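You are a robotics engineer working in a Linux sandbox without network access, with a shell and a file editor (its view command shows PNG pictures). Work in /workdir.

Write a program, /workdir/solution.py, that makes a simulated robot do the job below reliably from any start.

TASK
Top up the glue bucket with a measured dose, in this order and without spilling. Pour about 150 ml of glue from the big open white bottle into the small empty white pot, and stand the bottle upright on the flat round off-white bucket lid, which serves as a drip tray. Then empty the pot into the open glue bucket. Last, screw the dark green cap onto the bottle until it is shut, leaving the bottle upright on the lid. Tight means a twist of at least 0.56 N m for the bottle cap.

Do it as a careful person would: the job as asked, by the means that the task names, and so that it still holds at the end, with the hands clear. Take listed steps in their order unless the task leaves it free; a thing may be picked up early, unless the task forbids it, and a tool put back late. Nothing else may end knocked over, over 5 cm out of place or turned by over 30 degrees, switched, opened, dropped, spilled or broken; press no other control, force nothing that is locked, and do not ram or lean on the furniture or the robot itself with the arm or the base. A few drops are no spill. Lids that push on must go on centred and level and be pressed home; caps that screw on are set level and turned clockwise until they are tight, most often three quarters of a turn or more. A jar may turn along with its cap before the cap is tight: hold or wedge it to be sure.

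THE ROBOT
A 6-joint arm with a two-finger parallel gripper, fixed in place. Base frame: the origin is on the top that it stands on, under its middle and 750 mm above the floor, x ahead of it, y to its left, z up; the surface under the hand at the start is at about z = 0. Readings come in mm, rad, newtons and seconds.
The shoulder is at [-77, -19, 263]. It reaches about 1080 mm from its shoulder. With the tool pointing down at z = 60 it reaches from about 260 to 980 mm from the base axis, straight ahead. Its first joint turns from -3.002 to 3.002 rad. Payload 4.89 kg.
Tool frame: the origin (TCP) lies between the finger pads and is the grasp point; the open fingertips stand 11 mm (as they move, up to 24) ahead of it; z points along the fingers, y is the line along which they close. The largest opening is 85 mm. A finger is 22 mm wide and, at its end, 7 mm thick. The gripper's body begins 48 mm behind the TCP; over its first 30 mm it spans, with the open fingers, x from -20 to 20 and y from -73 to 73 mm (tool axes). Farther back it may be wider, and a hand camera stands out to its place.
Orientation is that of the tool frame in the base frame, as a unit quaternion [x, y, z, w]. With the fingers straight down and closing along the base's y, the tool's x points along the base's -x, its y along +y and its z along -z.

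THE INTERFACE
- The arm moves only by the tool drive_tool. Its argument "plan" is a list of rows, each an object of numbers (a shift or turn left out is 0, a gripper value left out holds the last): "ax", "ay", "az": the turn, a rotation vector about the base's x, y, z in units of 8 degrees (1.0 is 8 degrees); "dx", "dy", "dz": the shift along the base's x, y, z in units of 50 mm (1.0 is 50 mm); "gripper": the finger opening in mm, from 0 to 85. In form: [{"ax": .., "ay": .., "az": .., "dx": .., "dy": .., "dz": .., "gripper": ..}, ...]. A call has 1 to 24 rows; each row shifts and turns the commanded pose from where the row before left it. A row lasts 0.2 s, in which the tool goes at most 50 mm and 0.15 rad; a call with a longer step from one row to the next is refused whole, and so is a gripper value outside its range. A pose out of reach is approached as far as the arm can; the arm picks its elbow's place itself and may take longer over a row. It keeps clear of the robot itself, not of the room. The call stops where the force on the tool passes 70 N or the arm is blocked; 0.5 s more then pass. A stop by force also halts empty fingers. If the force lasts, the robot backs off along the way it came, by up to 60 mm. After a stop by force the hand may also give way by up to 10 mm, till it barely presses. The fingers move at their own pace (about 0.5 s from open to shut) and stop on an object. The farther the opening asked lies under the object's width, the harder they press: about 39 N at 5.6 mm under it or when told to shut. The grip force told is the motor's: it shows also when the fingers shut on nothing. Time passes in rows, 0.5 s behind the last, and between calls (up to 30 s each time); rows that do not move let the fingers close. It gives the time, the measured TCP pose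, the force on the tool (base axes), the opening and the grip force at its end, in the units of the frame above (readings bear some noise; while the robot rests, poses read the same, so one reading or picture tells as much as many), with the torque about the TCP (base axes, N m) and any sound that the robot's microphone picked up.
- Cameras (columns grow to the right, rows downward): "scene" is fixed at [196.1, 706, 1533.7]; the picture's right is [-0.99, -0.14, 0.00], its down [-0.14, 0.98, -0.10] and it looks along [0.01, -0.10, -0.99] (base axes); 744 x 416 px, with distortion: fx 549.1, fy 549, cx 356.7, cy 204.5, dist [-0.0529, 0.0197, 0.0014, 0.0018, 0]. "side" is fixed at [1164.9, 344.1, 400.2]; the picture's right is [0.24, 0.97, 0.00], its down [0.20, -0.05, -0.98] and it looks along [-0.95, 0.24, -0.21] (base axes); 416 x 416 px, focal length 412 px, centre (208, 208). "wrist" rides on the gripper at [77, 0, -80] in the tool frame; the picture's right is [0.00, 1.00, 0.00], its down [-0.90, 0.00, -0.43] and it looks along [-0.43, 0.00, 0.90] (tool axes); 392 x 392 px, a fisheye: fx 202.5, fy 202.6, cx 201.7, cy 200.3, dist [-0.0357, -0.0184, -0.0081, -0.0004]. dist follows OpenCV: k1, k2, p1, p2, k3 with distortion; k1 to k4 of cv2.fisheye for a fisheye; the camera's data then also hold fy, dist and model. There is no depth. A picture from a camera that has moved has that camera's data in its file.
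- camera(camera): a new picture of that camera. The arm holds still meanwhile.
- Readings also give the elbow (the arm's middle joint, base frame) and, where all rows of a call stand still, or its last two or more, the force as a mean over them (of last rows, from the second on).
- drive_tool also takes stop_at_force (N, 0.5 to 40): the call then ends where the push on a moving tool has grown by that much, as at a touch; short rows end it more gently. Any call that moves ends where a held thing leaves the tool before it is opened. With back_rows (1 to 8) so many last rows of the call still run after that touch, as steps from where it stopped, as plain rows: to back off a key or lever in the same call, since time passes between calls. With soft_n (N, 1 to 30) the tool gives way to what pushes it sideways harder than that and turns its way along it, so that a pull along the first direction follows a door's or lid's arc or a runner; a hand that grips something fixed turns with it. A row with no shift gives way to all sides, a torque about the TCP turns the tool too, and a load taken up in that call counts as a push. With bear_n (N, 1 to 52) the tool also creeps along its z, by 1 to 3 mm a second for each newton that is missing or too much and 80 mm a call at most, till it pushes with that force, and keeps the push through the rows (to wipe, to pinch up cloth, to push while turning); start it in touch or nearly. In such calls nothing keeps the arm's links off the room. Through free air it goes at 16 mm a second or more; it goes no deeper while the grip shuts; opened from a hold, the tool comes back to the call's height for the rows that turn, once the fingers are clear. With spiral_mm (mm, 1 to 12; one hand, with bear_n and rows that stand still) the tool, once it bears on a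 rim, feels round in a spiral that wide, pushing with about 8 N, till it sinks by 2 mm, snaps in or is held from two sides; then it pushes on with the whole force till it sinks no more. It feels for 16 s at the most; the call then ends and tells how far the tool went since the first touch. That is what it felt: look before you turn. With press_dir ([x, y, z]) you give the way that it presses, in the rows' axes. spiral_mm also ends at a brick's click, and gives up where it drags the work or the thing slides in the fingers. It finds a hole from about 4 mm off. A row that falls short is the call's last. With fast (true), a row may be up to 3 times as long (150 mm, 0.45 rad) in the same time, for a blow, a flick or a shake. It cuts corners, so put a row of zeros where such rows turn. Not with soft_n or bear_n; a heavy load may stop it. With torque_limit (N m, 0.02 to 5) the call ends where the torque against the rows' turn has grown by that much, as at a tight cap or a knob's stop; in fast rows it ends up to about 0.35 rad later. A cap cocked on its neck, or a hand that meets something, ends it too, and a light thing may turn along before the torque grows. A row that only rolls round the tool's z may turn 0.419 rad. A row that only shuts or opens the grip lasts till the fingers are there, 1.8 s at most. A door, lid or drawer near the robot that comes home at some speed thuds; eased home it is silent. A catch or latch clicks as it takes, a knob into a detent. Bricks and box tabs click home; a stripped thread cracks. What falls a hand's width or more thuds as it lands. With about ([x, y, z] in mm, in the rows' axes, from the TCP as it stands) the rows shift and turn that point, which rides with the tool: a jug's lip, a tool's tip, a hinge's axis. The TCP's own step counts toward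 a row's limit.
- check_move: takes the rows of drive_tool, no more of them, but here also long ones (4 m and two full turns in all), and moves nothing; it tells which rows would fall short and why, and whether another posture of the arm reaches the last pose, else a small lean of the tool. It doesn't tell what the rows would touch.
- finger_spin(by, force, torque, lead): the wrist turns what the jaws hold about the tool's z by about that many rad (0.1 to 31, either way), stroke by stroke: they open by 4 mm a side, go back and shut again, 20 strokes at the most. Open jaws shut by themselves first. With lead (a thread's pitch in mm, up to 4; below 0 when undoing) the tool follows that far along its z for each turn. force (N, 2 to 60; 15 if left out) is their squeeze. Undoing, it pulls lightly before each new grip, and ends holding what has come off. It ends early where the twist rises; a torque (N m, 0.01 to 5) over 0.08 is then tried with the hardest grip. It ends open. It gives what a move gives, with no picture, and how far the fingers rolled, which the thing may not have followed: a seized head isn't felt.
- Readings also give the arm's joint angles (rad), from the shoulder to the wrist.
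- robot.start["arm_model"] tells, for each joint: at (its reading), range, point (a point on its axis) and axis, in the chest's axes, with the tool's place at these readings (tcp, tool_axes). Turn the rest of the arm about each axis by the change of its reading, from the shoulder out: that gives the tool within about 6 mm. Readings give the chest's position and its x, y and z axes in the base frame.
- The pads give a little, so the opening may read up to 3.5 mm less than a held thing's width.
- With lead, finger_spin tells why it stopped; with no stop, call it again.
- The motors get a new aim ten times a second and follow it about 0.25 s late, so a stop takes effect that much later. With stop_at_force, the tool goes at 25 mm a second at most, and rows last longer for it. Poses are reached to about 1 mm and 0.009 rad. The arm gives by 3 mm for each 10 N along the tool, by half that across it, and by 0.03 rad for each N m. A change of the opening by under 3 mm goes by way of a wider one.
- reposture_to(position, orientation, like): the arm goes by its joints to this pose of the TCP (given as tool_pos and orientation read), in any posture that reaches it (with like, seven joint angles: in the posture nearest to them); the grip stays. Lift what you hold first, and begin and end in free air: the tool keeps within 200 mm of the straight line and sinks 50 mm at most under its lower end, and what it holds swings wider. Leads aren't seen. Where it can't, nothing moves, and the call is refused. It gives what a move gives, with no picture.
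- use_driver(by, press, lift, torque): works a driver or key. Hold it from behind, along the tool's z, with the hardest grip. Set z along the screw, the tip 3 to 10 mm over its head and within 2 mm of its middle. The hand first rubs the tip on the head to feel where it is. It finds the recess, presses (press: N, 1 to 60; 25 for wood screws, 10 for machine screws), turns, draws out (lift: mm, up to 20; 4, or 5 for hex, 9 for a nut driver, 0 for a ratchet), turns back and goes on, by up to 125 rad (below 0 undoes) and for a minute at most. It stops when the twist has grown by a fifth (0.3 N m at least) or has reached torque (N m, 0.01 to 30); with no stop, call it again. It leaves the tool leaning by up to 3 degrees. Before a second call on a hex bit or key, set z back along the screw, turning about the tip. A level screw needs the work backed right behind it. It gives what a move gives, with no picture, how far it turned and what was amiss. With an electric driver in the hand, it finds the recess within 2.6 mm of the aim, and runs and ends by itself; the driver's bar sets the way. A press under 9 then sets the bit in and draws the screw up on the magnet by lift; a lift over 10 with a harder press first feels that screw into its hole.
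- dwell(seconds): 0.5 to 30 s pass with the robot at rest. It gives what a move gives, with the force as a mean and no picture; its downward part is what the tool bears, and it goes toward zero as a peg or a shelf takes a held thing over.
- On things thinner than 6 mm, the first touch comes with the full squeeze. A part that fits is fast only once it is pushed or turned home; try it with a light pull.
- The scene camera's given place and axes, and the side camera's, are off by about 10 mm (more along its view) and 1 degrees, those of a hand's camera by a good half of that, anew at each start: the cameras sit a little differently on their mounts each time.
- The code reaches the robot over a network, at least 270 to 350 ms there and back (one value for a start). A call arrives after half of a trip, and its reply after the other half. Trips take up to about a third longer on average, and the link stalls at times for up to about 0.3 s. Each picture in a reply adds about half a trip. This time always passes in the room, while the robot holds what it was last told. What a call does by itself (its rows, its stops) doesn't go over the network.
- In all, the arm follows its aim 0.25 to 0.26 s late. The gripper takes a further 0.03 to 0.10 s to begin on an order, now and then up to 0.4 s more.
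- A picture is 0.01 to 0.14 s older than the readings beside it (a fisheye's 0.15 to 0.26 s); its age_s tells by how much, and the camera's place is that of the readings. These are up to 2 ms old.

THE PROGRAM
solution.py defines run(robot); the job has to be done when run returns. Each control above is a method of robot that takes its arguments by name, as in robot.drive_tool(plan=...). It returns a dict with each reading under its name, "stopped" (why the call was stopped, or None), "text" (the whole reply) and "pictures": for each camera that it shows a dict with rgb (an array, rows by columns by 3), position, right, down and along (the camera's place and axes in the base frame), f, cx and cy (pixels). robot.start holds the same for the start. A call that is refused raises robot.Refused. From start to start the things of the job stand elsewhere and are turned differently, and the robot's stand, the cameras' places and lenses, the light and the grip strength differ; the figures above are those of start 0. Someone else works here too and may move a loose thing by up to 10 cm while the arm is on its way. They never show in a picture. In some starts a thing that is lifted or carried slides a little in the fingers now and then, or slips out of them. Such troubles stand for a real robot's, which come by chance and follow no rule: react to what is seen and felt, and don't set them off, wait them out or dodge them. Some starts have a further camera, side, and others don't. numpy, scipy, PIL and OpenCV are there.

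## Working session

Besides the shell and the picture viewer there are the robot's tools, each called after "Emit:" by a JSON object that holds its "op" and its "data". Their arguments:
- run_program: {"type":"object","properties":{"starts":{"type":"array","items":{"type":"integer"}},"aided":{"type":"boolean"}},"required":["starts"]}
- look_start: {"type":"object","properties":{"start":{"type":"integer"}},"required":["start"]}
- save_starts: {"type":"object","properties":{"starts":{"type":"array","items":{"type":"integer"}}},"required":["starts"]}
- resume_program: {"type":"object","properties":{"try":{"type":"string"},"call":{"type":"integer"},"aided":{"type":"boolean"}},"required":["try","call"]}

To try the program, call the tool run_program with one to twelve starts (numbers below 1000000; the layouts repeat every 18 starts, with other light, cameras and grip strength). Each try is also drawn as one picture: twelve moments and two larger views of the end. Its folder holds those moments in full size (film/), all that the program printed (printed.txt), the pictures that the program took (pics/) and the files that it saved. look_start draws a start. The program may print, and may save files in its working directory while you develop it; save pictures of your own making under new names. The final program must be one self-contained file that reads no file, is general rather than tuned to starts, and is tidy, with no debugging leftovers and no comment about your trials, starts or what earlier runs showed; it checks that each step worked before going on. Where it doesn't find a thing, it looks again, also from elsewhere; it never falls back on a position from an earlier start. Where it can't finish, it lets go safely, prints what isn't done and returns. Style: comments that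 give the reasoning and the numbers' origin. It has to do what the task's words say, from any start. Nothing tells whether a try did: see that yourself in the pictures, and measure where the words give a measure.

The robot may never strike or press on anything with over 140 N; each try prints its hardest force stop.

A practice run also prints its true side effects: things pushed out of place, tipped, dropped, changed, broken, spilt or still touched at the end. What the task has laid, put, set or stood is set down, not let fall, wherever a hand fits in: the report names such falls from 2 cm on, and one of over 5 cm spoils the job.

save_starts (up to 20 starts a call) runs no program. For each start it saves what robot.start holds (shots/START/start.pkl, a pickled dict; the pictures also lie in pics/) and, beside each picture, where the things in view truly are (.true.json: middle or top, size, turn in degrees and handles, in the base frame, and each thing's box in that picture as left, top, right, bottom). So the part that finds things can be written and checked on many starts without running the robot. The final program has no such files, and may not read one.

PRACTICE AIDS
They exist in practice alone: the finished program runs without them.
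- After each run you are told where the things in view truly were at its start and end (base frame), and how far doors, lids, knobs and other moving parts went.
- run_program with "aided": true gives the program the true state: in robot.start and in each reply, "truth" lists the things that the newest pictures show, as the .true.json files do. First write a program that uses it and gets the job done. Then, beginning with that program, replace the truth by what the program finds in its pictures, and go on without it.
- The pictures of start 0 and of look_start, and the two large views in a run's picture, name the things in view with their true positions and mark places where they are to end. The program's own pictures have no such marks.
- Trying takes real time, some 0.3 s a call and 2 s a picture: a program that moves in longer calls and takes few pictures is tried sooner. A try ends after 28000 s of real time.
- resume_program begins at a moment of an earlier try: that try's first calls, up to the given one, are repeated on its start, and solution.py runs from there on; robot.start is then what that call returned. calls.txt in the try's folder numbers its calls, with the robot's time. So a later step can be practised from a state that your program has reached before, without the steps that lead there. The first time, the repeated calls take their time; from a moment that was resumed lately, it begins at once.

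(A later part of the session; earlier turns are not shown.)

```bash
cd /workdir/src; ls -la; wc -l *.py; cat head.py p1_geom.py
```

```text
total 108
drwxr-xr-x 2 agent agent 4096 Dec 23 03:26 .
drwxr-xr-x 8 agent agent 4096 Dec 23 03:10 ..
-rw-r--r-- 1 agent agent  173 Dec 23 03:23 head.py
-rw-r--r-- 1 agent agent 4442 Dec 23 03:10 p1_geom.py
-rw-r--r-- 1 agent agent 7466 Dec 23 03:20 p2_see.py
-rw-r--r-- 1 agent agent 8486 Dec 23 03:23 p3_world.py
-rw-r--r-- 1 agent agent 3085 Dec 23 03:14 p4_arm.py
-rw-r--r-- 1 agent agent 7446 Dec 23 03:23 p5_plan.py
-rw-r--r-- 1 agent agent 4523 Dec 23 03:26 p6_hand.py
-rw-r--r-- 1 agent agent 1481 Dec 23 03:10 t1.py
-rw-r--r-- 1 agent agent  818 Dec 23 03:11 t2.py
-rw-r--r-- 1 agent agent 1783 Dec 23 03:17 t3.py
-rw-r--r-- 1 agent agent 2098 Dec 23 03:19 t4.py
-rw-r--r-- 1 agent agent  711 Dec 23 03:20 t5.py
-rw-r--r-- 1 agent agent  962 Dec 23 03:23 t6.py
-rw-r--r-- 1 agent agent  781 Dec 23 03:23 t7.py
-rw-r--r-- 1 agent agent 1329 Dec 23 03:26 t8.py
-rw-r--r-- 1 agent agent  578 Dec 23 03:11 tl.py
-rw-r--r-- 1 agent agent  623 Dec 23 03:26 tw.py
-rw-r--r-- 1 agent agent  731 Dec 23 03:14 x1.py
-rw-r--r-- 1 agent agent  258 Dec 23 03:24 x2.py
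    8 head.py
  121 p1_geom.py
  161 p2_see.py
  151 p3_world.py
   78 p4_arm.py
  153 p5_plan.py
   95 p6_hand.py
   25 t1.py
   17 t2.py
   34 t3.py
   38 t4.py
   15 t5.py
    8 t6.py
    8 t7.py
   19 t8.py
   12 tl.py
   11 tw.py
   16 x1.py
    5 x2.py
  975 total
from itertools import product
from typing import NamedTuple

import cv2
import numpy as np
from scipy import ndimage, optimize
from scipy.spatial.transform import Rotation

# ---------------------------------------------------------------- geometry

UP = np.array([0.0, 0.0, 1.0])
FLAT = np.array([1.0, 1.0, 0.0])
rad = np.radians
norm = np.linalg.norm


def heading(angle):
    """Level unit vector(s) at an angle from the base's x."""
    return np.stack([np.cos(angle), np.sin(angle), np.zeros_like(angle, float)], -1)


def bearing(v):
    return np.arctan2(v[..., 1], v[..., 0])


def wrap(angle):
    return (angle + np.pi) % (2 * np.pi) - np.pi


def turn(rotvec):
    return Rotation.from_rotvec(rotvec).as_matrix()


def turn_between(a, b):
    """Rotation vector, in base axes, that takes orientation a to b."""
    return Rotation.from_matrix(b @ np.swapaxes(a, -1, -2)).as_rotvec()


def axes(z, x):
    return np.stack([x, np.cross(z, x), z], -1)


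class Pose(NamedTuple):
    p: np.ndarray
    R: np.ndarray

    def shifted(self, by):
        return Pose(self.p + by, self.R)

    def backed(self, by):
        """Drawn back along the fingers."""
        return self.shifted(-by * self.R[:, 2])

    def turned(self, rotvec, pivot):
        Q = turn(rotvec)
        return Pose(pivot + Q @ (self.p - pivot), Q @ self.R)


def leaning(toward, lean, roll=0.0):
    """Fingers down, leaning by `lean` toward a heading. At roll 0 the camera
    is on the side that they lean to, so it is the upper side."""
    ahead = heading(toward)
    z = np.sin(lean) * ahead - np.cos(lean) * UP
    return turn(z * roll) @ axes(z, np.cos(lean) * ahead + np.sin(lean) * UP)


def line(a, b, step=45.0, angle=0.14):
    """Poses on the straight way from a to b, without a. The default steps lie
    just under a row's limits of 50 mm and 0.15 rad."""
    rotvec = turn_between(a.R, b.R)
    n = int(np.ceil(max(norm(b.p - a.p) / step, norm(rotvec) / angle, 1)))
    return [Pose(a.p + (b.p - a.p) * k / n, turn(rotvec * k / n) @ a.R) for k in range(1, n + 1)]


# -------------------------------------------------------------- kinematics
# Lengths and ranges are those of robot.start["arm_model"]. The joints are the
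# six that move: base, shoulder, elbow and three of the wrist.

SHOULDER = np.array([60.0, 0.0, 263.0])
UPPER_ARM, FOREARM, SIDE_STEP, WRIST_STEP, HAND = 425.0, 392.2, 133.3, 99.7, 242.0
JOINT_LOW = np.array([-2.96, -1.65, 0.04, -1.15, -2.96, -3.05])
JOINT_HIGH = np.array([2.96, 1.95, 2.86, 4.76, 2.96, 3.05])
MOVING = [0, 1, 3, 4, 5, 6]


def dot(a, b):
    return (a * b).sum(-1)


def solve(poses, flipped=False):
    """Joint angles (n, 6) for poses, elbow up; NaN where out of reach."""
    p = np.array([x.p for x in poses])
    R = np.array([x.R for x in poses])
    z = R[:, :, 2]
    wrist = p - HAND * z - SHOULDER
    with np.errstate(invalid="ignore"):
        q1 = wrap(bearing(wrist) - np.arcsin(SIDE_STEP / norm(wrist[:, :2], axis=1)))
        out, side = heading(q1), heading(q1 + np.pi / 2)
        sign = -1 if flipped else 1
        q5 = sign * np.arccos(dot(z, side))
        pitch = np.arctan2(-sign * z[:, 2], sign * dot(z, out))
        link = np.sin(pitch)[:, None] * out + np.cos(pitch)[:, None] * UP
        end = wrist - WRIST_STEP * link
        r, h = dot(end, out), end[:, 2]
        q3 = np.arccos((r * r + h * h - UPPER_ARM ** 2 - FOREARM ** 2) / (2 * UPPER_ARM * FOREARM))
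    q2 = np.arctan2(r, h) - np.arctan2(FOREARM * np.sin(q3), UPPER_ARM + FOREARM * np.cos(q3))
    q4 = wrap(q2 + q3 + np.pi / 2 - pitch - 1.8) + 1.8  # 1.8 is the middle of its range
    q6 = np.arctan2(dot(R[:, :, 1], link), -dot(R[:, :, 0], link))
    return np.column_stack([q1, q2, q3, q4, q5, q6])


def forward(q):
    """TCP (n, 3), tool axes (n, 3, 3) and balls (n, m, 3) along the arm's links."""
    q1, q2, q3, q4, q5, q6 = (q[:, i, None] for i in range(6))
    out, side = heading(q[:, 0]), heading(q[:, 0] + np.pi / 2)

    def ray(angle):
        return np.sin(angle) * out + np.cos(angle) * UP

    pitch = q2 + q3 + np.pi / 2 - q4
    elbow = SHOULDER + UPPER_ARM * ray(q2)
    end = elbow + FOREARM * ray(q2 + q3)
    wrist = end + SIDE_STEP * side + WRIST_STEP * ray(pitch)
    z = np.cos(q5) * side + np.sin(q5) * ray(pitch + np.pi / 2)
    x = -np.cos(q6) * ray(pitch) - np.sin(q6) * np.cross(z, ray(pitch))
    balls = [SHOULDER + (elbow - SHOULDER) * k + 137 * side for k in (0.5, 0.75, 1)]
    balls += [elbow + (end - elbow) * k for k in (0, 0.25, 0.5, 0.75, 1)]
    balls += [end + SIDE_STEP * side, wrist]
    return wrist + HAND * z, axes(z, x), np.stack(balls, 1)
```

```bash
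cd /workdir/src; cat p2_see.py p3_world.py
```

```text
# ------------------------------------------------------------------ seeing

class Thing(NamedTuple):
    """An upright round thing. `rings` are the (height, radius) of its outlines,
    the sharpest first; `edge` tells how that one looks from inside outward."""
    name: str
    radius: float
    height: float
    rings: tuple
    edge: str


# Sizes in mm, as measured on the things.
BUCKET = Thing("bucket", 93, 190, ((190, 89.5),), "line")
LID = Thing("lid", 101, 9, ((6, 101),), "bright")
POT = Thing("pot", 55, 90, ((90, 54),), "line")
BOTTLE = Thing("bottle", 50, 238, ((238, 19), (219, 21), (160, 50)), "line")
CAP = Thing("cap", 22, 16, ((8, 22),), "dark")
THINGS = (LID, BUCKET, BOTTLE, POT, CAP)  # the easiest to see first
# Changes of brightness from pixel to pixel that count as half an edge: just
# over the grain for thin rims, and over a soft shadow's for the cap.
FAINT = {"line": 0.015, "bright": 0.03, "dark": 0.07}


class View:
    """A picture with its camera. `mount` (3 mm, 3 rad, in the camera's own
    axes) corrects the camera's given place."""

    def __init__(self, picture, mount=np.zeros(6)):
        self.picture = picture
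        self.fisheye = picture.get("model") == "fisheye"
        self.focal = np.array([picture["f"], picture.get("fy", picture["f"])])
        self.middle = np.array([picture["cx"], picture["cy"]])
        self.dist = np.array(picture.get("dist", np.zeros(5)), float)
        self.rgb = np.asarray(picture["rgb"], np.float32)
        self.correct(mount)

    def correct(self, mount):
        given = np.column_stack([self.picture[k] for k in ("right", "down", "along")])
        self.place = self.picture["position"] + given @ mount[:3]
        self.axes = given @ turn(mount[3:])

    def local(self, points):
        return (points - self.place) @ self.axes

    def on_level(self, local_ray, z):
        ray = self.axes @ local_ray
        return self.place + ray * (z - self.place[2]) / ray[2]

    def pixels(self, points):
        """Where points fall in the picture, and whether they are in view."""
        x, y, z = np.moveaxis(self.local(points), -1, 0)
        k = self.dist
        off_axis = np.arctan2(np.hypot(x, y), z)
        if self.fisheye:
            gain = off_axis * np.polyval([*k[3::-1], 1], off_axis ** 2) / (np.hypot(x, y) + 1e-9)
            x, y = x * gain, y * gain
        else:
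            x, y = x / np.maximum(z, 1), y / np.maximum(z, 1)
            r2 = x * x + y * y
            gain = np.polyval([k[4], k[1], k[0], 1], r2)
            x, y = (x * gain + 2 * k[2] * x * y + k[3] * (r2 + 2 * x * x),
                    y * gain + 2 * k[3] * x * y + k[2] * (r2 + 2 * y * y))
        uv = np.float32(np.stack([x, y], -1) * self.focal + self.middle)
        # The fisheye's image circle ends 1 rad off its axis. The open fingers
        # reach up to 0.13 rad under the axis, the gripper's body to 0.55 rad.
        seen = (off_axis < 1.0) & (uv > 2).all(-1) & (uv < np.array(self.rgb.shape[1::-1]) - 3).all(-1)
        if self.fisheye:
            seen &= (y < 0.13) | ((y < 0.55) & (abs(x) < 0.28))
        return uv, seen

    def colours(self, points):
        uv, seen = self.pixels(points)
        return cv2.remap(self.rgb, uv, None, cv2.INTER_LINEAR), seen

    def whiteness(self, points):
        """Log of the weakest colour channel: differences don't depend on exposure."""
        rgb, seen = self.colours(points)
        return np.log(rgb.min(-1) + 15), seen

    def footprint(self, point):
        """Size of a pixel at a point, in mm."""
        return norm(point - self.place) / self.focal[0]


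def grid(middle, reach, step):
    ticks = np.arange(-round(reach / step), round(reach / step) + 1) * step
    x, y = np.meshgrid(middle[0] + ticks, middle[1] + ticks, indexing="ij")
    return np.stack([x, y, np.zeros_like(x)], -1)


def correlate(image, kernel):
    return cv2.filter2D(np.float32(image), -1, np.float32(kernel), borderType=cv2.BORDER_CONSTANT)


def likeness(view, thing, places, step):
    """For a grid of places: how much the view looks as if the thing stood
    there (1 at best), and which share of its outlines would be in view.

    The picture is laid out flat at a ring's height, where the ring is a circle
    of known size, and the edges that run along such a circle are counted."""
    score = share = 0
    for z, radius in thing.rings:
        image, seen = view.whiteness(places + z * UP)
        slope = ndimage.gaussian_filter(image, 0.8, (1, 0)) + 1j * ndimage.gaussian_filter(image, 0.8, (0, 1))
        slope *= seen / np.hypot(abs(slope), FAINT[thing.edge])
        offsets = grid((0, 0), radius + 4 * step, step)
        outward = np.exp(1j * bearing(offsets))
        ring = np.exp(-0.5 * ((norm(offsets, axis=-1) - radius) / max(step, 0.02 * radius)) ** 2)
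        ring /= ring.sum()
        if thing.edge == "line":  # squared, a slope counts alike on both sides of a line
            slope, outward = slope ** 2, outward ** 2
        elif thing.edge == "bright":
            outward = -outward
        score += correlate(slope.real, ring * outward.real) + correlate(slope.imag, ring * outward.imag)
        share += correlate(seen, ring)
    return score / len(thing.rings), share / len(thing.rings)


def search(views, thing, middle, reach, step, taken=()):
    """The likeliest place of a thing in the views together, and its likeness.
    `taken` lists (thing, place) of others, which it can't stand in."""
    places = grid(middle, reach + thing.radius + 4 * step, step)
    score, share = np.sum([likeness(v, thing, places, step) for v in views], 0)
    score /= np.maximum(share, 0.8 if len(views) == 1 else 1.6)  # a glimpse counts for less
    score[norm(places - middle * FLAT, axis=-1) > reach] = 0
    for other, place in taken:
        score[norm(places - place * FLAT, axis=-1) < other.radius + thing.radius - 15] = 0
    best = np.unravel_index(score.argmax(), score.shape)
    return places[best], score[best]


class Fit(NamedTuple):
    place: np.ndarray
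    radius: float
    share: float  # of the whole outline, that lies on the circle


def fit_ring(view, thing, place, lift=0.0):
    """Fit a circle to a thing's sharpest outline, to a fraction of a pixel."""
    z, radius = thing.rings[0]
    ring = place * FLAT + (z + lift) * UP
    unit = max(view.footprint(ring), 0.015 * radius)
    spokes = heading(np.arange(90) * 2 * np.pi / 90)
    for half in (3.5, 2.0):
        radii = radius + np.arange(-half - 2, half + 2.01, 0.125) * unit
        image, seen = view.whiteness(ring + spokes[:, None] * radii[:, None])
        response = ndimage.gaussian_filter(image, (0.7, 7), (0, 2 if thing.edge == "line" else 1),
                                           mode=("wrap", "nearest"))[:, 16:-16]
        peak = (response if thing.edge == "dark" else -response).argmax(1)
        use = seen.all(1) & (peak > 0) & (peak < response.shape[1] - 1)
        if use.sum() < 25:
            return Fit(ring * FLAT, radius, 0.0)
        excess = radii[16:-16][peak][use] - radius

        def misfit(x):  # shift in x and y, and growth of the radius, which is held back a little
            return np.append(excess - spokes[use, :2] @ x[:2] - x[2], x[2]) / unit

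        x = optimize.least_squares(misfit, np.zeros(3), loss="cauchy", f_scale=0.4).x
        ring, radius = ring + np.append(x[:2], 0), radius + x[2]
    return Fit(ring * FLAT, radius, (abs(misfit(x)[:-1]) < 0.6).sum() / len(spokes))
# ------------------------------------------------------------------- world

CELL = 15.0
CLUTTER_TOP = 375.0  # the stacks of card are up to 360 mm high
FOAM_HEIGHT = 30.0
# Balls round the arm's links, in the order of forward().
LINK_RADII = np.array([60, 60, 65, 60, 45, 45, 45, 60, 60, 60.0])


def arm_balls(q, opening):
    """Middles (n, m, 3) and radii (m) of balls that cover the arm and the hand.
    The hand's follow the gripper's given sizes and the camera's place."""
    p, R, links = forward(q)
    hand = [(0, 0, -95, 44), (0, 0, -140, 44), (0, 0, -190, 46), (77, 0, -92, 30), (45, 0, -115, 28)]
    for side in (-1, 1):
        hand += [(0, side * (opening / 2 + 4), 12 - opening / 8, 12), (0, side * (opening / 2 + 14), -22, 17),
                 (0, side * (opening / 5 + 35), -58, 22)]
    hand = np.array(hand, float)
    middles = p[:, None] + hand[:, :3] @ np.swapaxes(R, 1, 2)
    return np.concatenate([links, middles], 1), np.append(LINK_RADII, hand[:, 3])


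class World:
    """Where the job's things stand, and how high the clutter round them is."""

    def __init__(self):
        self.places = {}
        self.mounts = np.zeros((2, 6))  # of the scene camera and of the wrist camera
        self.cells = grid(SHOULDER, 1150, CELL)
        self.levels = np.arange(CELL, CLUTTER_TOP + 1, CELL)
        self.votes = np.zeros((2, len(self.levels)) + self.cells.shape[:2])
        self.foam = []
        self.set_heights(np.where(norm(self.cells - SHOULDER * FLAT, axis=-1) > 200, CLUTTER_TOP, 0))

    def view(self, picture):
        return View(picture, self.mounts[int(picture.get("model") == "fisheye")])

    def others(self, thing):
        return [(other, place) for other, place in self.places.items() if other is not thing]

    def calibrate(self, sightings):
        """Find the cameras' mounts and the things' places that make all
        sightings (view, thing, ray) agree. Turned round on the wrist, a camera's
        error turns along, which tells it from an error of a place."""
        things = list(dict.fromkeys(thing for _, thing, _ in sightings))
        spread = np.array([[12, 12, 25, 0.02, 0.02, 0.02], [5, 5, 5, 0.01, 0.01, 0.01]])  # as the maker says

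        def misfit(x):
            self.mounts = x[:12].reshape(2, 6)
            self.places.update(zip(things, np.pad(x[12:].reshape(-1, 2), ((0, 0), (0, 1)))))
            errors = [(self.mounts / spread).ravel()]
            for view, thing, ray in sightings:
                view.correct(self.mounts[int(view.fisheye)])
                seen = view.on_level(ray, thing.rings[0][0])
                errors.append((seen - self.places[thing])[:2] / (0.25 * view.footprint(seen)))
            return np.concatenate(errors)

        guess = np.concatenate([self.mounts.ravel()] + [self.places[thing][:2] for thing in things])
        misfit(optimize.least_squares(misfit, guess, loss="soft_l1", x_scale="jac").x)

    def carve(self, view, q):
        """Let a view vote for each block of space on whether it is card, which
        is orange to brown. A block that shows anything else from some side is
        air, unless the arm or one of the things hides it there."""
        middles, radii = arm_balls(q[None], 85)
        balls = list(zip(middles[0], radii + 15))[:len(LINK_RADII) if view.fisheye else None]
        for thing, place in self.places.items():
            balls += [(place + z * UP, thing.radius + 12) for z in np.arange(thing.height - 30, 20, -30)]
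        depth = np.full(view.rgb.shape[:2], np.inf, np.float32)
        for middle, radius in sorted(balls, key=lambda ball: -norm(ball[0] - view.place)):
            if view.local(middle)[2] > radius:
                cv2.circle(depth, view.pixels(middle)[0].astype(int).tolist(), int(radius / view.footprint(middle)),
                           float(norm(middle - view.place)), -1)
        rgb = cv2.GaussianBlur(view.rgb, (0, 0), 1.0)
        red, blue = rgb[..., 0], rgb[..., 2]
        warmth, lit = (red - blue) / (red + blue + 10), red > 70
        card = warmth > np.median(warmth[lit]) + 0.17  # card is 0.25 to 0.5 over the bench, its tape 0.1
        look = np.float32(np.dstack([card, lit & ~ndimage.binary_dilation(card, iterations=3), depth]))
        for level, z in enumerate(self.levels):
            uv, seen = view.pixels(self.cells + z * UP)
            found = cv2.remap(look, uv, None, cv2.INTER_NEAREST)
            seen &= norm(self.cells + z * UP - view.place, axis=-1) < found[..., 2]
            self.votes[:, level] += np.moveaxis(found[..., :2], -1, 0) * seen
        # The foam strip is told by being much whiter than the bench beside it.
        white, seen = view.whiteness(self.cells + FOAM_HEIGHT * UP)
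        self.foam.append(np.where(seen, ndimage.white_tophat(white, 6), np.nan))

    def settle(self):
        """Turn the votes into heights."""
        card, air = self.votes
        solid = card >= 4 * air
        # Card doesn't float: nearly all blocks under a solid one are solid too.
        borne = np.cumsum(~solid, 0) <= self.levels[:, None, None] / CELL / 8
        heights = ((solid & borne & (card > 0)) * self.levels[:, None, None]).max(0)
        # Flat orange wrappers leave thin spikes: nothing under 45 mm wide is tall.
        heights = np.maximum(ndimage.grey_opening(heights, 3), np.minimum(heights, 10))
        foam = np.ma.masked_invalid(self.foam)
        foam = (foam.count(0) > 1) & (np.ma.median(foam, 0).filled(0) > 0.25)
        foam = ndimage.binary_opening(foam, np.ones((2, 2)))
        for thing, place in self.places.items():
            away = norm(self.cells - place, axis=-1) - thing.radius
            heights = np.where(away > 10, heights, 0)
            foam &= away > 30
        heights = np.maximum(heights, FOAM_HEIGHT * foam)
        # The robot's own foot plate.
        on_plate = (abs(self.cells[..., 0]) < 150) & (abs(self.cells[..., 1]) < 175)
        self.set_heights(np.where(on_plate, 110, heights))

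    def set_heights(self, heights):
        self.heights = heights
        levels = np.arange(0, 600, CELL)[:, None, None]
        self.distances = ndimage.distance_transform_edt(levels >= np.where(heights > 20, heights + 1, 0), CELL)

    def cell_of(self, points):
        return np.moveaxis((points - self.cells[0, 0])[..., :2] / CELL, -1, 0)

    def ground(self, radius, thing=None):
        """A function that gives the height of the highest thing under a disc,
        leaving out `thing`."""
        disc = norm(grid((0, 0), radius, CELL), axis=-1) <= radius
        heights = ndimage.grey_dilation(self.heights, footprint=disc)

        def height(points):
            under = ndimage.map_coordinates(heights, self.cell_of(points), order=0, mode="nearest")
            for other, place in self.others(thing):
                under = np.maximum(under, other.height * (norm((points - place) * FLAT, axis=-1) < radius + other.radius))
            return under

        return height

    def room(self, q, opening, thing=None):
        """The least gap in mm, over a run of postures, between the arm and all
        but `thing`; far below zero if the arm can't go through them."""
        if not ((q > JOINT_LOW) & (q < JOINT_HIGH)).all() or abs(np.diff(q, axis=0)).max(initial=0) > 1:
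            return -1000
        middles, radii = arm_balls(q, opening)
        gaps = ndimage.map_coordinates(self.distances, [middles[..., 2] / CELL, *self.cell_of(middles)],
                                       order=1, mode="nearest") - CELL / 2
        for other, place in self.others(thing):
            beside = norm((middles - place) * FLAT, axis=-1) - other.radius
            above = middles[..., 2] - other.height
            gaps = np.minimum(gaps, np.hypot(np.maximum(beside, 0), np.maximum(above, 0)))
        gaps = (gaps - radii)[middles[..., 2] > 60].min()  # fingertips may come down to the bench
        # A post stands behind the robot. By check_move, the elbow meets it when
        # the shoulder leans back farther than this, for these base angles.
        post = q[:, 1] - np.interp(q[:, 0], [0.4, 0.5, 0.6, 0.8, 1.0, 1.2, 1.35, 1.45],
                                   [-0.75, -0.48, -0.41, -0.32, -0.29, -0.32, -0.38, -0.75])
        # Joints race near the stretched elbow and the straight wrist. 100 mm to
        # the rad rates that alongside the gaps.
        racing = np.minimum(q[:, 2] - 0.1, 1.3 - abs(q[:, 4] - np.pi / 2))
        return min(gaps, UPPER_ARM * post.min(), 100 * racing.min())
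```

```bash
cd /workdir/src; cat p4_arm.py p5_plan.py p6_hand.py
```

```text
# --------------------------------------------------------------------- arm

class Trouble(Exception):
    """A step did not work; it may be tried again from a safe state."""


class Arm:
    """The robot's controls in terms of poses. Rows count from the commanded
    pose, which `aim` follows."""

    def __init__(self, robot):
        self.robot = robot
        self.read(robot.start)
        self.aim = self.pose

    def read(self, reply):
        self.pose = Pose(np.array(reply["tool_pos"], float), Rotation.from_quat(reply["orientation"]).as_matrix())
        self.q = np.array(reply["joint angles"])[MOVING]
        self.width = reply["grip_width"]
        self.force = np.array(reply.get("mean force", reply["force"]))
        self.torque = np.array(reply["ft_torque"])

    def attempt(self, poses, opening=None, **options):
        """One row for each pose. Gives why the arm stopped early, or None."""
        for first in range(0, len(poses), 24):
            plan = []
            for pose in poses[first:first + 24]:
                step = np.append(turn_between(self.aim.R, pose.R) / rad(8), (pose.p - self.aim.p) / 50)
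                plan.append(dict(zip(("ax", "ay", "az", "dx", "dy", "dz"), step.round(6).tolist())))
                self.aim = pose
            if opening is not None:
                plan[0]["gripper"] = float(opening)
            reply = self.robot.drive_tool(plan=plan, **options)
            self.read(reply)
            if reply["stopped"] or "bear_n" in options:
                self.aim = self.pose
            if reply["stopped"]:
                return reply["stopped"]
        return None

    def follow(self, poses, opening=None, **options):
        stopped = self.attempt(poses, opening, **options)
        if stopped:
            raise Trouble(stopped)

    def go(self, pose, step=45.0, opening=None):
        self.follow(line(self.aim, pose, step), opening)

    def touch(self, pose, force, step=5.0):
        """Go toward a pose until something pushes back. Tells whether it did."""
        stopped = self.attempt(line(self.aim, pose, step), stop_at_force=force)
        if stopped and "as much as was asked" not in stopped:
            raise Trouble(stopped)
        return bool(stopped)

    def grip(self, opening):
        self.attempt([self.aim], opening)

    def rest(self, seconds):
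        self.read(self.robot.dwell(seconds=seconds))

    def picture(self, camera):
        return self.robot.camera(camera=camera)["pictures"][camera]


def joint_path(corners):
    """Joint angles along straight lines between corners, close enough for rows."""
    path = []
    for a, b in zip(corners, corners[1:]):
        count = 8
        for _ in range(3):
            q = np.linspace(a, b, count + 1)
            p, R, _ = forward(q)
            longest = max(norm(np.diff(p, axis=0), axis=1).max() / 45,
                          norm(turn_between(R[:-1], R[1:]), axis=1).max() / 0.135)
            count = max(int(np.ceil(count * longest)), 1)
        path.append(np.linspace(a, b, count + 1)[1:])
    return np.vstack(path)
# ---------------------------------------------------------------- planning

MARGIN = 6.0  # least gap round the arm's balls, which are generous themselves
STAND_OFF = 110.0  # from so far back the wrist camera has a grip's place in its middle
LIFT = 19.0  # things are carried this low, so that one that slips out stays upright


class Grip(NamedTuple):
    """How a thing is held. The hand comes from a heading `toward`, and the TCP
    lies `before` the thing's axis and `over` its foot."""
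    thing: Thing
    lean: float
    roll: float
    before: float
    over: float
    opening: float  # on the way in and out
    width: float  # read when it is held
    girth: float  # radius to keep free round the thing while it is carried

    def pose(self, foot, toward):
        return Pose(foot - self.before * heading(toward) + self.over * UP, leaning(toward, self.lean, self.roll))

    def approach(self, foot, toward):
        pose = self.pose(foot, toward)
        return line(pose.backed(STAND_OFF), pose, 20)


# The bottle is wider than the gripper opens, so it is held by its 22 mm long
# neck. Leaning 60 degrees, the pads' lower edge just clears the shoulder.
NECK_GRIP = Grip(BOTTLE, rad(60), 0.0, -0.3, 232.5, 85, 38, 62)
# The pot is pinched at its near wall, which slopes by 0.1 rad.
WALL_GRIPS = [Grip(POT, 0.1, roll, 52.5, 78, 36, 5.5, 67) for roll in (np.pi / 2, -np.pi / 2)]
# Shut on the cap, the fingertips stand 22 mm ahead of the TCP, 2 mm over the bench.
CAP_GRIP = Grip(CAP, 0.0, 0.0, 0, 24, 70, 43.6, 115)

# A kilogram of glue would twist the bottle's neck out of the fingers, so it is
# tipped over the bucket's rim as a rest, with its foot 50 mm deep in the bucket.
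REST = 87.0  # the rim's inner radius
FOOT_IN_BUCKET = 140.0
POUR_REACH = 293.0  # bucket to pot: the mouth ends 275 mm out, and the stream falls a little ahead
STEEPEST = 93.0  # degrees
POT_TILT = 116.0  # degrees; the pot's lower wall then slopes down by 33


def hanging(bucket, toward):
    """The bottle upright in the bucket's mouth, 20 mm clear of the rim."""
    return NECK_GRIP.pose(bucket + (REST - BOTTLE.radius - 20) * heading(toward) + FOOT_IN_BUCKET * UP, toward)


def bottle_tipped(bucket, toward, degrees):
    ahead = heading(toward)
    upright = hanging(bucket, toward).shifted(20 * ahead)
    return [upright.turned(np.cross(UP, ahead) * rad(d), bucket + REST * ahead + BUCKET.height * UP) for d in degrees]


def pot_over(bucket, toward):
    """The pot's foot before it is tipped: its far lip is 15 mm short of the
    bucket's middle, and it is 28 mm over the rim, in case it slides."""
    return bucket - (POT.radius + 15) * heading(toward) + (BUCKET.height + 28) * UP


def pot_tipped(grip, bucket, toward, degrees):
    """The pot turns about its far lip, which sinks as the pot's foot rises."""
    foot = pot_over(bucket, toward)
    lip = foot + POT.radius * heading(toward) + POT.height * UP
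    return [grip.pose(foot, toward).turned(np.cross(UP, heading(toward)) * rad(d), lip)
            .shifted(-POT.height * (1 - max(np.cos(rad(d)), 0.1)) * UP) for d in degrees]


def headings_from(first):
    """All headings in steps of 15 degrees, the nearest to `first` first."""
    return first + rad(15) * np.array(sorted(range(-11, 13), key=abs))


def plan_travel(world, start, goal, opening):
    """Postures for the empty hand from one posture to another. Where the
    straight way isn't free, the arm is raised at either end."""
    def raised(q, by):
        shoulder = min(by, max(q[1] + 0.2, 0))  # farther back than -0.2 rad is the post
        return q - [0, shoulder, by - shoulder, by, 0, 0]

    need = min(MARGIN, world.room(start[None], opening) - 1)
    for up, down in sorted(product((0, 0.15, 0.3, 0.5, 0.75), repeat=2), key=sum):
        corners = [start] + [raised(q, by) for q, by in ((start, up), (goal, down)) if by] + [goal]
        path = joint_path(corners)
        if world.room(path, opening) >= need:
            return path
    return None


def plan_carry(world, grip, foot, toward, goal, goal_toward):
    """Poses that carry a thing upright from one place of its foot to another,
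    round what is in the way rather than over it, and as low as may be."""
    ground = world.ground(grip.girth, grip.thing)
    routes = []
    for via in grid((foot + goal) / 2, 400, 50).reshape(-1, 3):
        legs = [np.linspace(a, b, int(norm(b - a) / 22) + 2)[1:] for a, b in ((foot * FLAT, via), (via, goal * FLAT))]
        track = np.vstack([foot * FLAT] + legs)
        heights = ground(track)
        lengths = norm(np.diff(track, axis=0), axis=1)
        routes.append(((lengths * (1 + heights[1:] / 20)).sum(), track, heights + LIFT))
    for _, track, heights in sorted(routes, key=lambda route: route[0])[:25]:
        share = np.linspace(0, 1, len(track))
        turns = toward + wrap(goal_toward - toward) * share
        poses = [grip.pose(foot, toward)]
        for k in range(1, len(track)):  # rise before a step, sink after it
            level = max(heights[k - 1], heights[k], goal[2] * (k == len(track) - 1)) * UP
            for pose in (grip.pose(track[k - 1] + level, turns[k - 1]), grip.pose(track[k] + level, turns[k])):
                if norm(pose.p - poses[-1].p) > 0.01:
                    poses += line(poses[-1], pose, 24, 0.1)
        if world.room(solve(poses), grip.width, grip.thing) >= MARGIN:
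            return poses[1:]
    return None


def pour_room(world, toward):
    """How much room there is for pouring from the bucket's rim toward a heading."""
    bucket = world.places[BUCKET]
    under = bucket + np.linspace(0, POUR_REACH, 12)[:, None] * heading(toward)
    if (ndimage.map_coordinates(world.heights, world.cell_of(under), order=0) > FOOT_IN_BUCKET).any():
        return -1000
    poses = [hanging(bucket, toward).shifted(80 * UP)] + bottle_tipped(bucket, toward, np.linspace(0, STEEPEST, 24))
    return world.room(solve(poses), NECK_GRIP.width, BOTTLE)


def plan_pour(world):
    """The heading from the bucket that has most room for the arm, and bare
    bench for the pot."""
    towards = rad(np.arange(0, 360, 3.0))
    spots = world.places[BUCKET] + POUR_REACH * heading(towards)
    tight, wide = (world.ground(POT.radius + gap, POT)(spots) for gap in (13, 35))
    near_lid = norm(spots - world.places[LID], axis=1) < LID.radius + POT.radius + 10
    options = []
    for k in np.flatnonzero((tight <= 10) & ~near_lid):  # 10 mm: flat wrappers, bearable but not liked
        room = pour_room(world, towards[k])
        if room >= MARGIN:
            options.append((min(room, 40) - 1.5 * tight[k] - 0.5 * min(wide[k], 16), towards[k]))
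    if not options:
        raise Trouble("no free place for the pot beside the bucket")
    return max(options)[1]


def plan_emptying(world):
    """Grips and headings for tipping the pot into the bucket, the roomiest first."""
    bucket = world.places[BUCKET]
    clutter = world.ground(POT.radius + 25, POT)
    options = []
    for grip, toward in product(WALL_GRIPS, rad(np.arange(0, 360, 10.0))):
        poses = pot_tipped(grip, bucket, toward, np.linspace(0, POT_TILT, 20))
        room = world.room(solve(poses), grip.width, POT)
        if room >= MARGIN and clutter(np.array([pot_over(bucket, toward), bucket - 85 * heading(toward)])).max() <= 200:
            options.append((room, grip, toward))
    return [option[1:] for option in sorted(options, key=lambda option: -option[0])]
# ---------------------------------------------------- looking and handling

class Worker:
    """Finding, taking, carrying and setting down."""

    def __init__(self, robot):
        self.arm = Arm(robot)
        self.world = World()
        self.first_scene = (robot.start["pictures"]["scene"], self.arm.q)
        self.held = None  # the Grip in use
        self.foot = self.toward = None  # where it was taken
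        self.way_back = []  # poses from the last place where it could be set down

    def look(self, camera="wrist"):
        return self.world.view(self.arm.picture(camera))

    def travel(self, pose, opening=85):
        self.travel_to(solve([pose])[0], opening)

    def travel_to(self, q, opening=85):
        path = None if np.isnan(q).any() else plan_travel(self.world, self.arm.q, q, 85)
        if path is None:
            raise Trouble("no free way for the hand")
        p, R, _ = forward(path)
        self.arm.follow([Pose(*pose) for pose in zip(p, R)], opening)

    def survey(self):
        """Find the five things, calibrate the cameras and map the clutter."""
        scene = self.world.view(self.first_scene[0])
        hint = search([scene], LID, SHOULDER, 1100, 3.5)[0]
        # From 540 mm up, four quarter turns of the hand show all within 500 mm.
        for swing in (0, 0.5, -0.5, 1.1, -1.1, 1.8, -1.8):
            toward = np.clip(wrap(bearing(hint - SHOULDER) + swing), -2.6, 2.9)
            spot = SHOULDER * FLAT + 600 * heading(toward)
            q = solve([Pose(spot + 540 * UP, leaning(toward, 0.0))])[0]
            shots = []
            for q[5] in np.array([-3, -1, 1, 3]) * np.pi / 4 * (1 if self.arm.q[5] < 0 else -1):
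                self.travel_to(q)
                shots.append((self.look(), self.arm.q))
            sightings = self.find_all([view for view, _ in shots], scene, spot)
            if sightings:
                break
        else:
            raise Trouble("the things of the job are not all to be seen")
        shots += [(scene, self.first_scene[1]), (self.look("scene"), self.arm.q)]
        # Two more views from over the bucket show the room round it.
        for pose in self.over(BUCKET, 290):
            self.travel(pose)
            shots.append((self.look(), self.arm.q))
            sightings += self.sightings([shots[-1][0]], THINGS)
        self.world.calibrate(sightings)
        for view, q in shots:
            self.world.carve(self.world.view(view.picture), q)
        self.world.settle()

    def find_all(self, views, scene, spot):
        """Each thing found improves the calibration, which sharpens the search
        for the next. Gives the sightings, or None if a thing is missing."""
        world = self.world
        world.places.clear()
        sightings = []
        for thing in THINGS:
            if sightings:
                world.places[thing], _ = search(views, thing, spot, 560, 3.5, world.others(thing))
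            else:  # the views don't agree well enough yet to be laid over each other
                world.places[thing] = np.median([search([v], thing, spot, 450, 4)[0] for v in views], 0)
            seen = self.sightings(views + [scene], [thing])
            if len(seen) < 2:
                print("Looking for the %s from elsewhere." % thing.name)
                world.places.clear()
                return None
            sightings += seen
            world.calibrate(sightings)
            for view in views:
                view.correct(world.mounts[1])
        return sightings

    def sightings(self, views, things):
        found = []
        for view, thing in product(views, things):
            place, score = search([view], thing, self.world.places[thing], 25 if view.fisheye else 50, 2.5)
            fit = fit_ring(view, thing, place)
            if score > 0.35 and fit.share > 0.6:
                found.append((view, thing, view.local(fit.place + thing.rings[0][0] * UP)))
        return found

    def over(self, thing, height):
        """Two poses over a thing, with the camera on opposite sides of it."""
        out = (self.world.places[thing] - SHOULDER) * FLAT
        place = SHOULDER * FLAT + out * max(1, 430 / norm(out))  # any nearer, the elbow meets the post
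        poses = []
        for side in (-1, 1):
            toward = bearing(out) + side * np.pi / 2
            poses.append(Pose(place - 35 * heading(toward) + (thing.height + height) * UP, leaning(toward, 0.0)))
        return sorted(poses, key=lambda pose: abs(solve([pose])[0, 5] - self.arm.q[5]))
```

```bash
cd /workdir/src; cat tl.py tw.py t8.py x2.py t6.py; ls /workdir /workdir/dev /workdir/runs /workdir/shots
```

```text
exec(open('head.py').read()+open('p1_geom.py').read()+open('p2_see.py').read())
import pickle,json,glob,time
from PIL import Image
NM={'bucket':'glue bucket','lid':'bucket lid','pot':'glue pot','bottle':'glue refill bottle'}
def load(s):
    st=pickle.load(open(f'../shots/{s}/start.pkl','rb'))
    T={}
    for f in glob.glob(f'../shots/{s}/pics/*.true.json'):
        for t in json.load(open(f))['things']: T[t['name']]=np.array(t['centre'])*FLAT
    return st,T
def loadpic(f):
    d=json.load(open(f[:-4]+'.json')); d['rgb']=np.array(Image.open(f).convert('RGB')); return d
exec(open('tl.py').read()+open('p3_world.py').read()+open('p4_arm.py').read()+open('p5_plan.py').read())
np.set_printoptions(linewidth=220,suppress=True)
def world(s):
    src={1:1,16:16}.get(s,2)
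    pl,h=pickle.load(open(f'../runs/029_start{src}/world.pkl','rb')); st,T=load(s)
    w=World(); old=dict(pl); sh=T['glue bucket']-old['bucket']
    h=np.where(h==110,0,h); h=ndimage.shift(h,sh[:2]/CELL,order=0)
    h=np.where((abs(w.cells[...,0])<150)&(abs(w.cells[...,1])<175),110,h)
    w.set_heights(h)
    for t in THINGS: w.places[t]=T[NM[t.name]].copy() if t.name in NM else old['cap']+np.round(sh/50)*50
    return w
exec(open('tw.py').read())
def near(b,t,roll,tilt,lipx,extra=0):
    g=Grip(POT,.1,roll,52.5,78,36,5.5,67); foot=b+(lipx-55)*heading(t)+218*UP; lip=foot+55*heading(t)+90*UP
    return [g.pose(foot,t).turned(np.cross(UP,heading(t))*rad(d),lip).shifted(-90*(1-max(np.cos(rad(d)),.1))*UP) for d in np.linspace(0,tilt,20)]
def side(b,t,sg,tilt,lipx,lean):
    foot=b+(lipx-55)*heading(t)+218*UP; lip=foot+55*heading(t)+90*UP
    P=Pose(foot+sg*52.5*heading(t+np.pi/2)+82*UP,leaning(t,lean))
    return [P.turned(np.cross(UP,heading(t))*rad(d),lip).shifted(-90*(1-max(np.cos(rad(d)),.1))*UP) for d in np.linspace(0,tilt,20)]
for s in (2,0,7,13,14,5,1,16):
    w=world(s); w.places[BOTTLE]=w.places[LID]; b=w.places[BUCKET]; cl=w.ground(75,POT)
    print(s)
    for name,fn,var in (('near',lambda t,v:near(b,t,v,104,15),(np.pi/2,-np.pi/2)),('side45',lambda t,v:side(b,t,v,108,15,rad(45)),(1,-1)),('side30',lambda t,v:side(b,t,v,106,15,rad(30)),(1,-1))):
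        o=[]
        for d in range(0,360,10):
            r=max(w.room(solve(fn(rad(d),v)),5,POT) for v in var)
            if r>3 and cl(np.array([b-55*heading(rad(d))])).max()<=200: o.append((d,round(r)))
        print('  ',name,o)
w=world(2); im=cv2.applyColorMap(np.uint8(np.sqrt(w.heights/380)*255),cv2.COLORMAP_TURBO)[...,::-1]
print(w.heights[70:126:2,86:112].astype(int))
import pickle
def run(robot):
    w = Worker(robot); w.survey()
    print({k.name: np.round(v[:2], 1).tolist() for k, v in w.world.places.items()})
    pickle.dump(([(k.name, v) for k, v in w.world.places.items()], w.world.heights), open('world.pkl', 'wb'))
exec(open('tl.py').read()+open('p3_world.py').read()+open('p4_arm.py').read()+open('p5_plan.py').read())
for s in (0,1,2,4,5,7,9,10,12,13,14,16):
    w=pickle.load(open(f'/tmp/w{s}.pkl','rb')); w.places={[t for t in THINGS if t==k][0]:v for k,v in w.places.items()}; t0=time.time()
    try:
        u=plan_pour(w); print(s,'u',np.degrees(u),'room %.0f'%pour_room(w,u),np.round(w.places[BUCKET]+POUR_REACH*heading(u)),'%.1f'%(time.time()-t0), [(d,round(pour_room(w,rad(d)))) for d in range(0,360,10) if pour_room(w,rad(d))>-20])
    except Trouble as e: print(s,e,[(d,round(pour_room(w,rad(d)))) for d in range(0,360,10) if pour_room(w,rad(d))>-100]); continue
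    w.places[POT]=w.places[BUCKET]+POUR_REACH*heading(u); w.places[BOTTLE]=w.places[LID]
    E=plan_emptying(w); print('   ',[(int(np.sign(g.roll)),round(np.degrees(t)),round(w.room(solve(pot_tipped(g,w.places[BUCKET],t,np.linspace(0,POT_TILT,20))),5,POT))) for g,t in E][:12],'%.1f'%(time.time()-t0))
/workdir:
dev
pics
runs
shots
solution.py
src
start0
zoom.py

/workdir/dev:
e1.py
e10.py
e11.py
e12.py
e13.py
e14.py
e15.py
e2.py
e3.py
e4.py
e5.py
e6.py
e7.py
e8.py
e9.py
lib0.py
mont.py
ortho.py
t.py
vol.py

/workdir/runs:
002_start16
003_start16
004_start16
005_start16
006_start16
007_start16
008_start16
009_start2
010_start2
011_start2
012_start2
013_start2
014_start2
015_start2
016_start2
017_start2
018_start2
019_start2
020_start2
021_start0
022_start0
023_start0
024_start0
025_start0
026_start1
026_start3
026_start4
026_start5
026_start6
026_start7
027_start14
027_start7
028_start0
028_start1
028_start10
028_start12
028_start13
028_start14
028_start16
028_start2
028_start4
028_start5
028_start7
028_start9
029_start1
029_start14
029_start16
029_start2
029_start5
029_start7

/workdir/shots:
0
1
10
11
12
13
14
15
16
17
2
3
4
5
6
7
8
9
```

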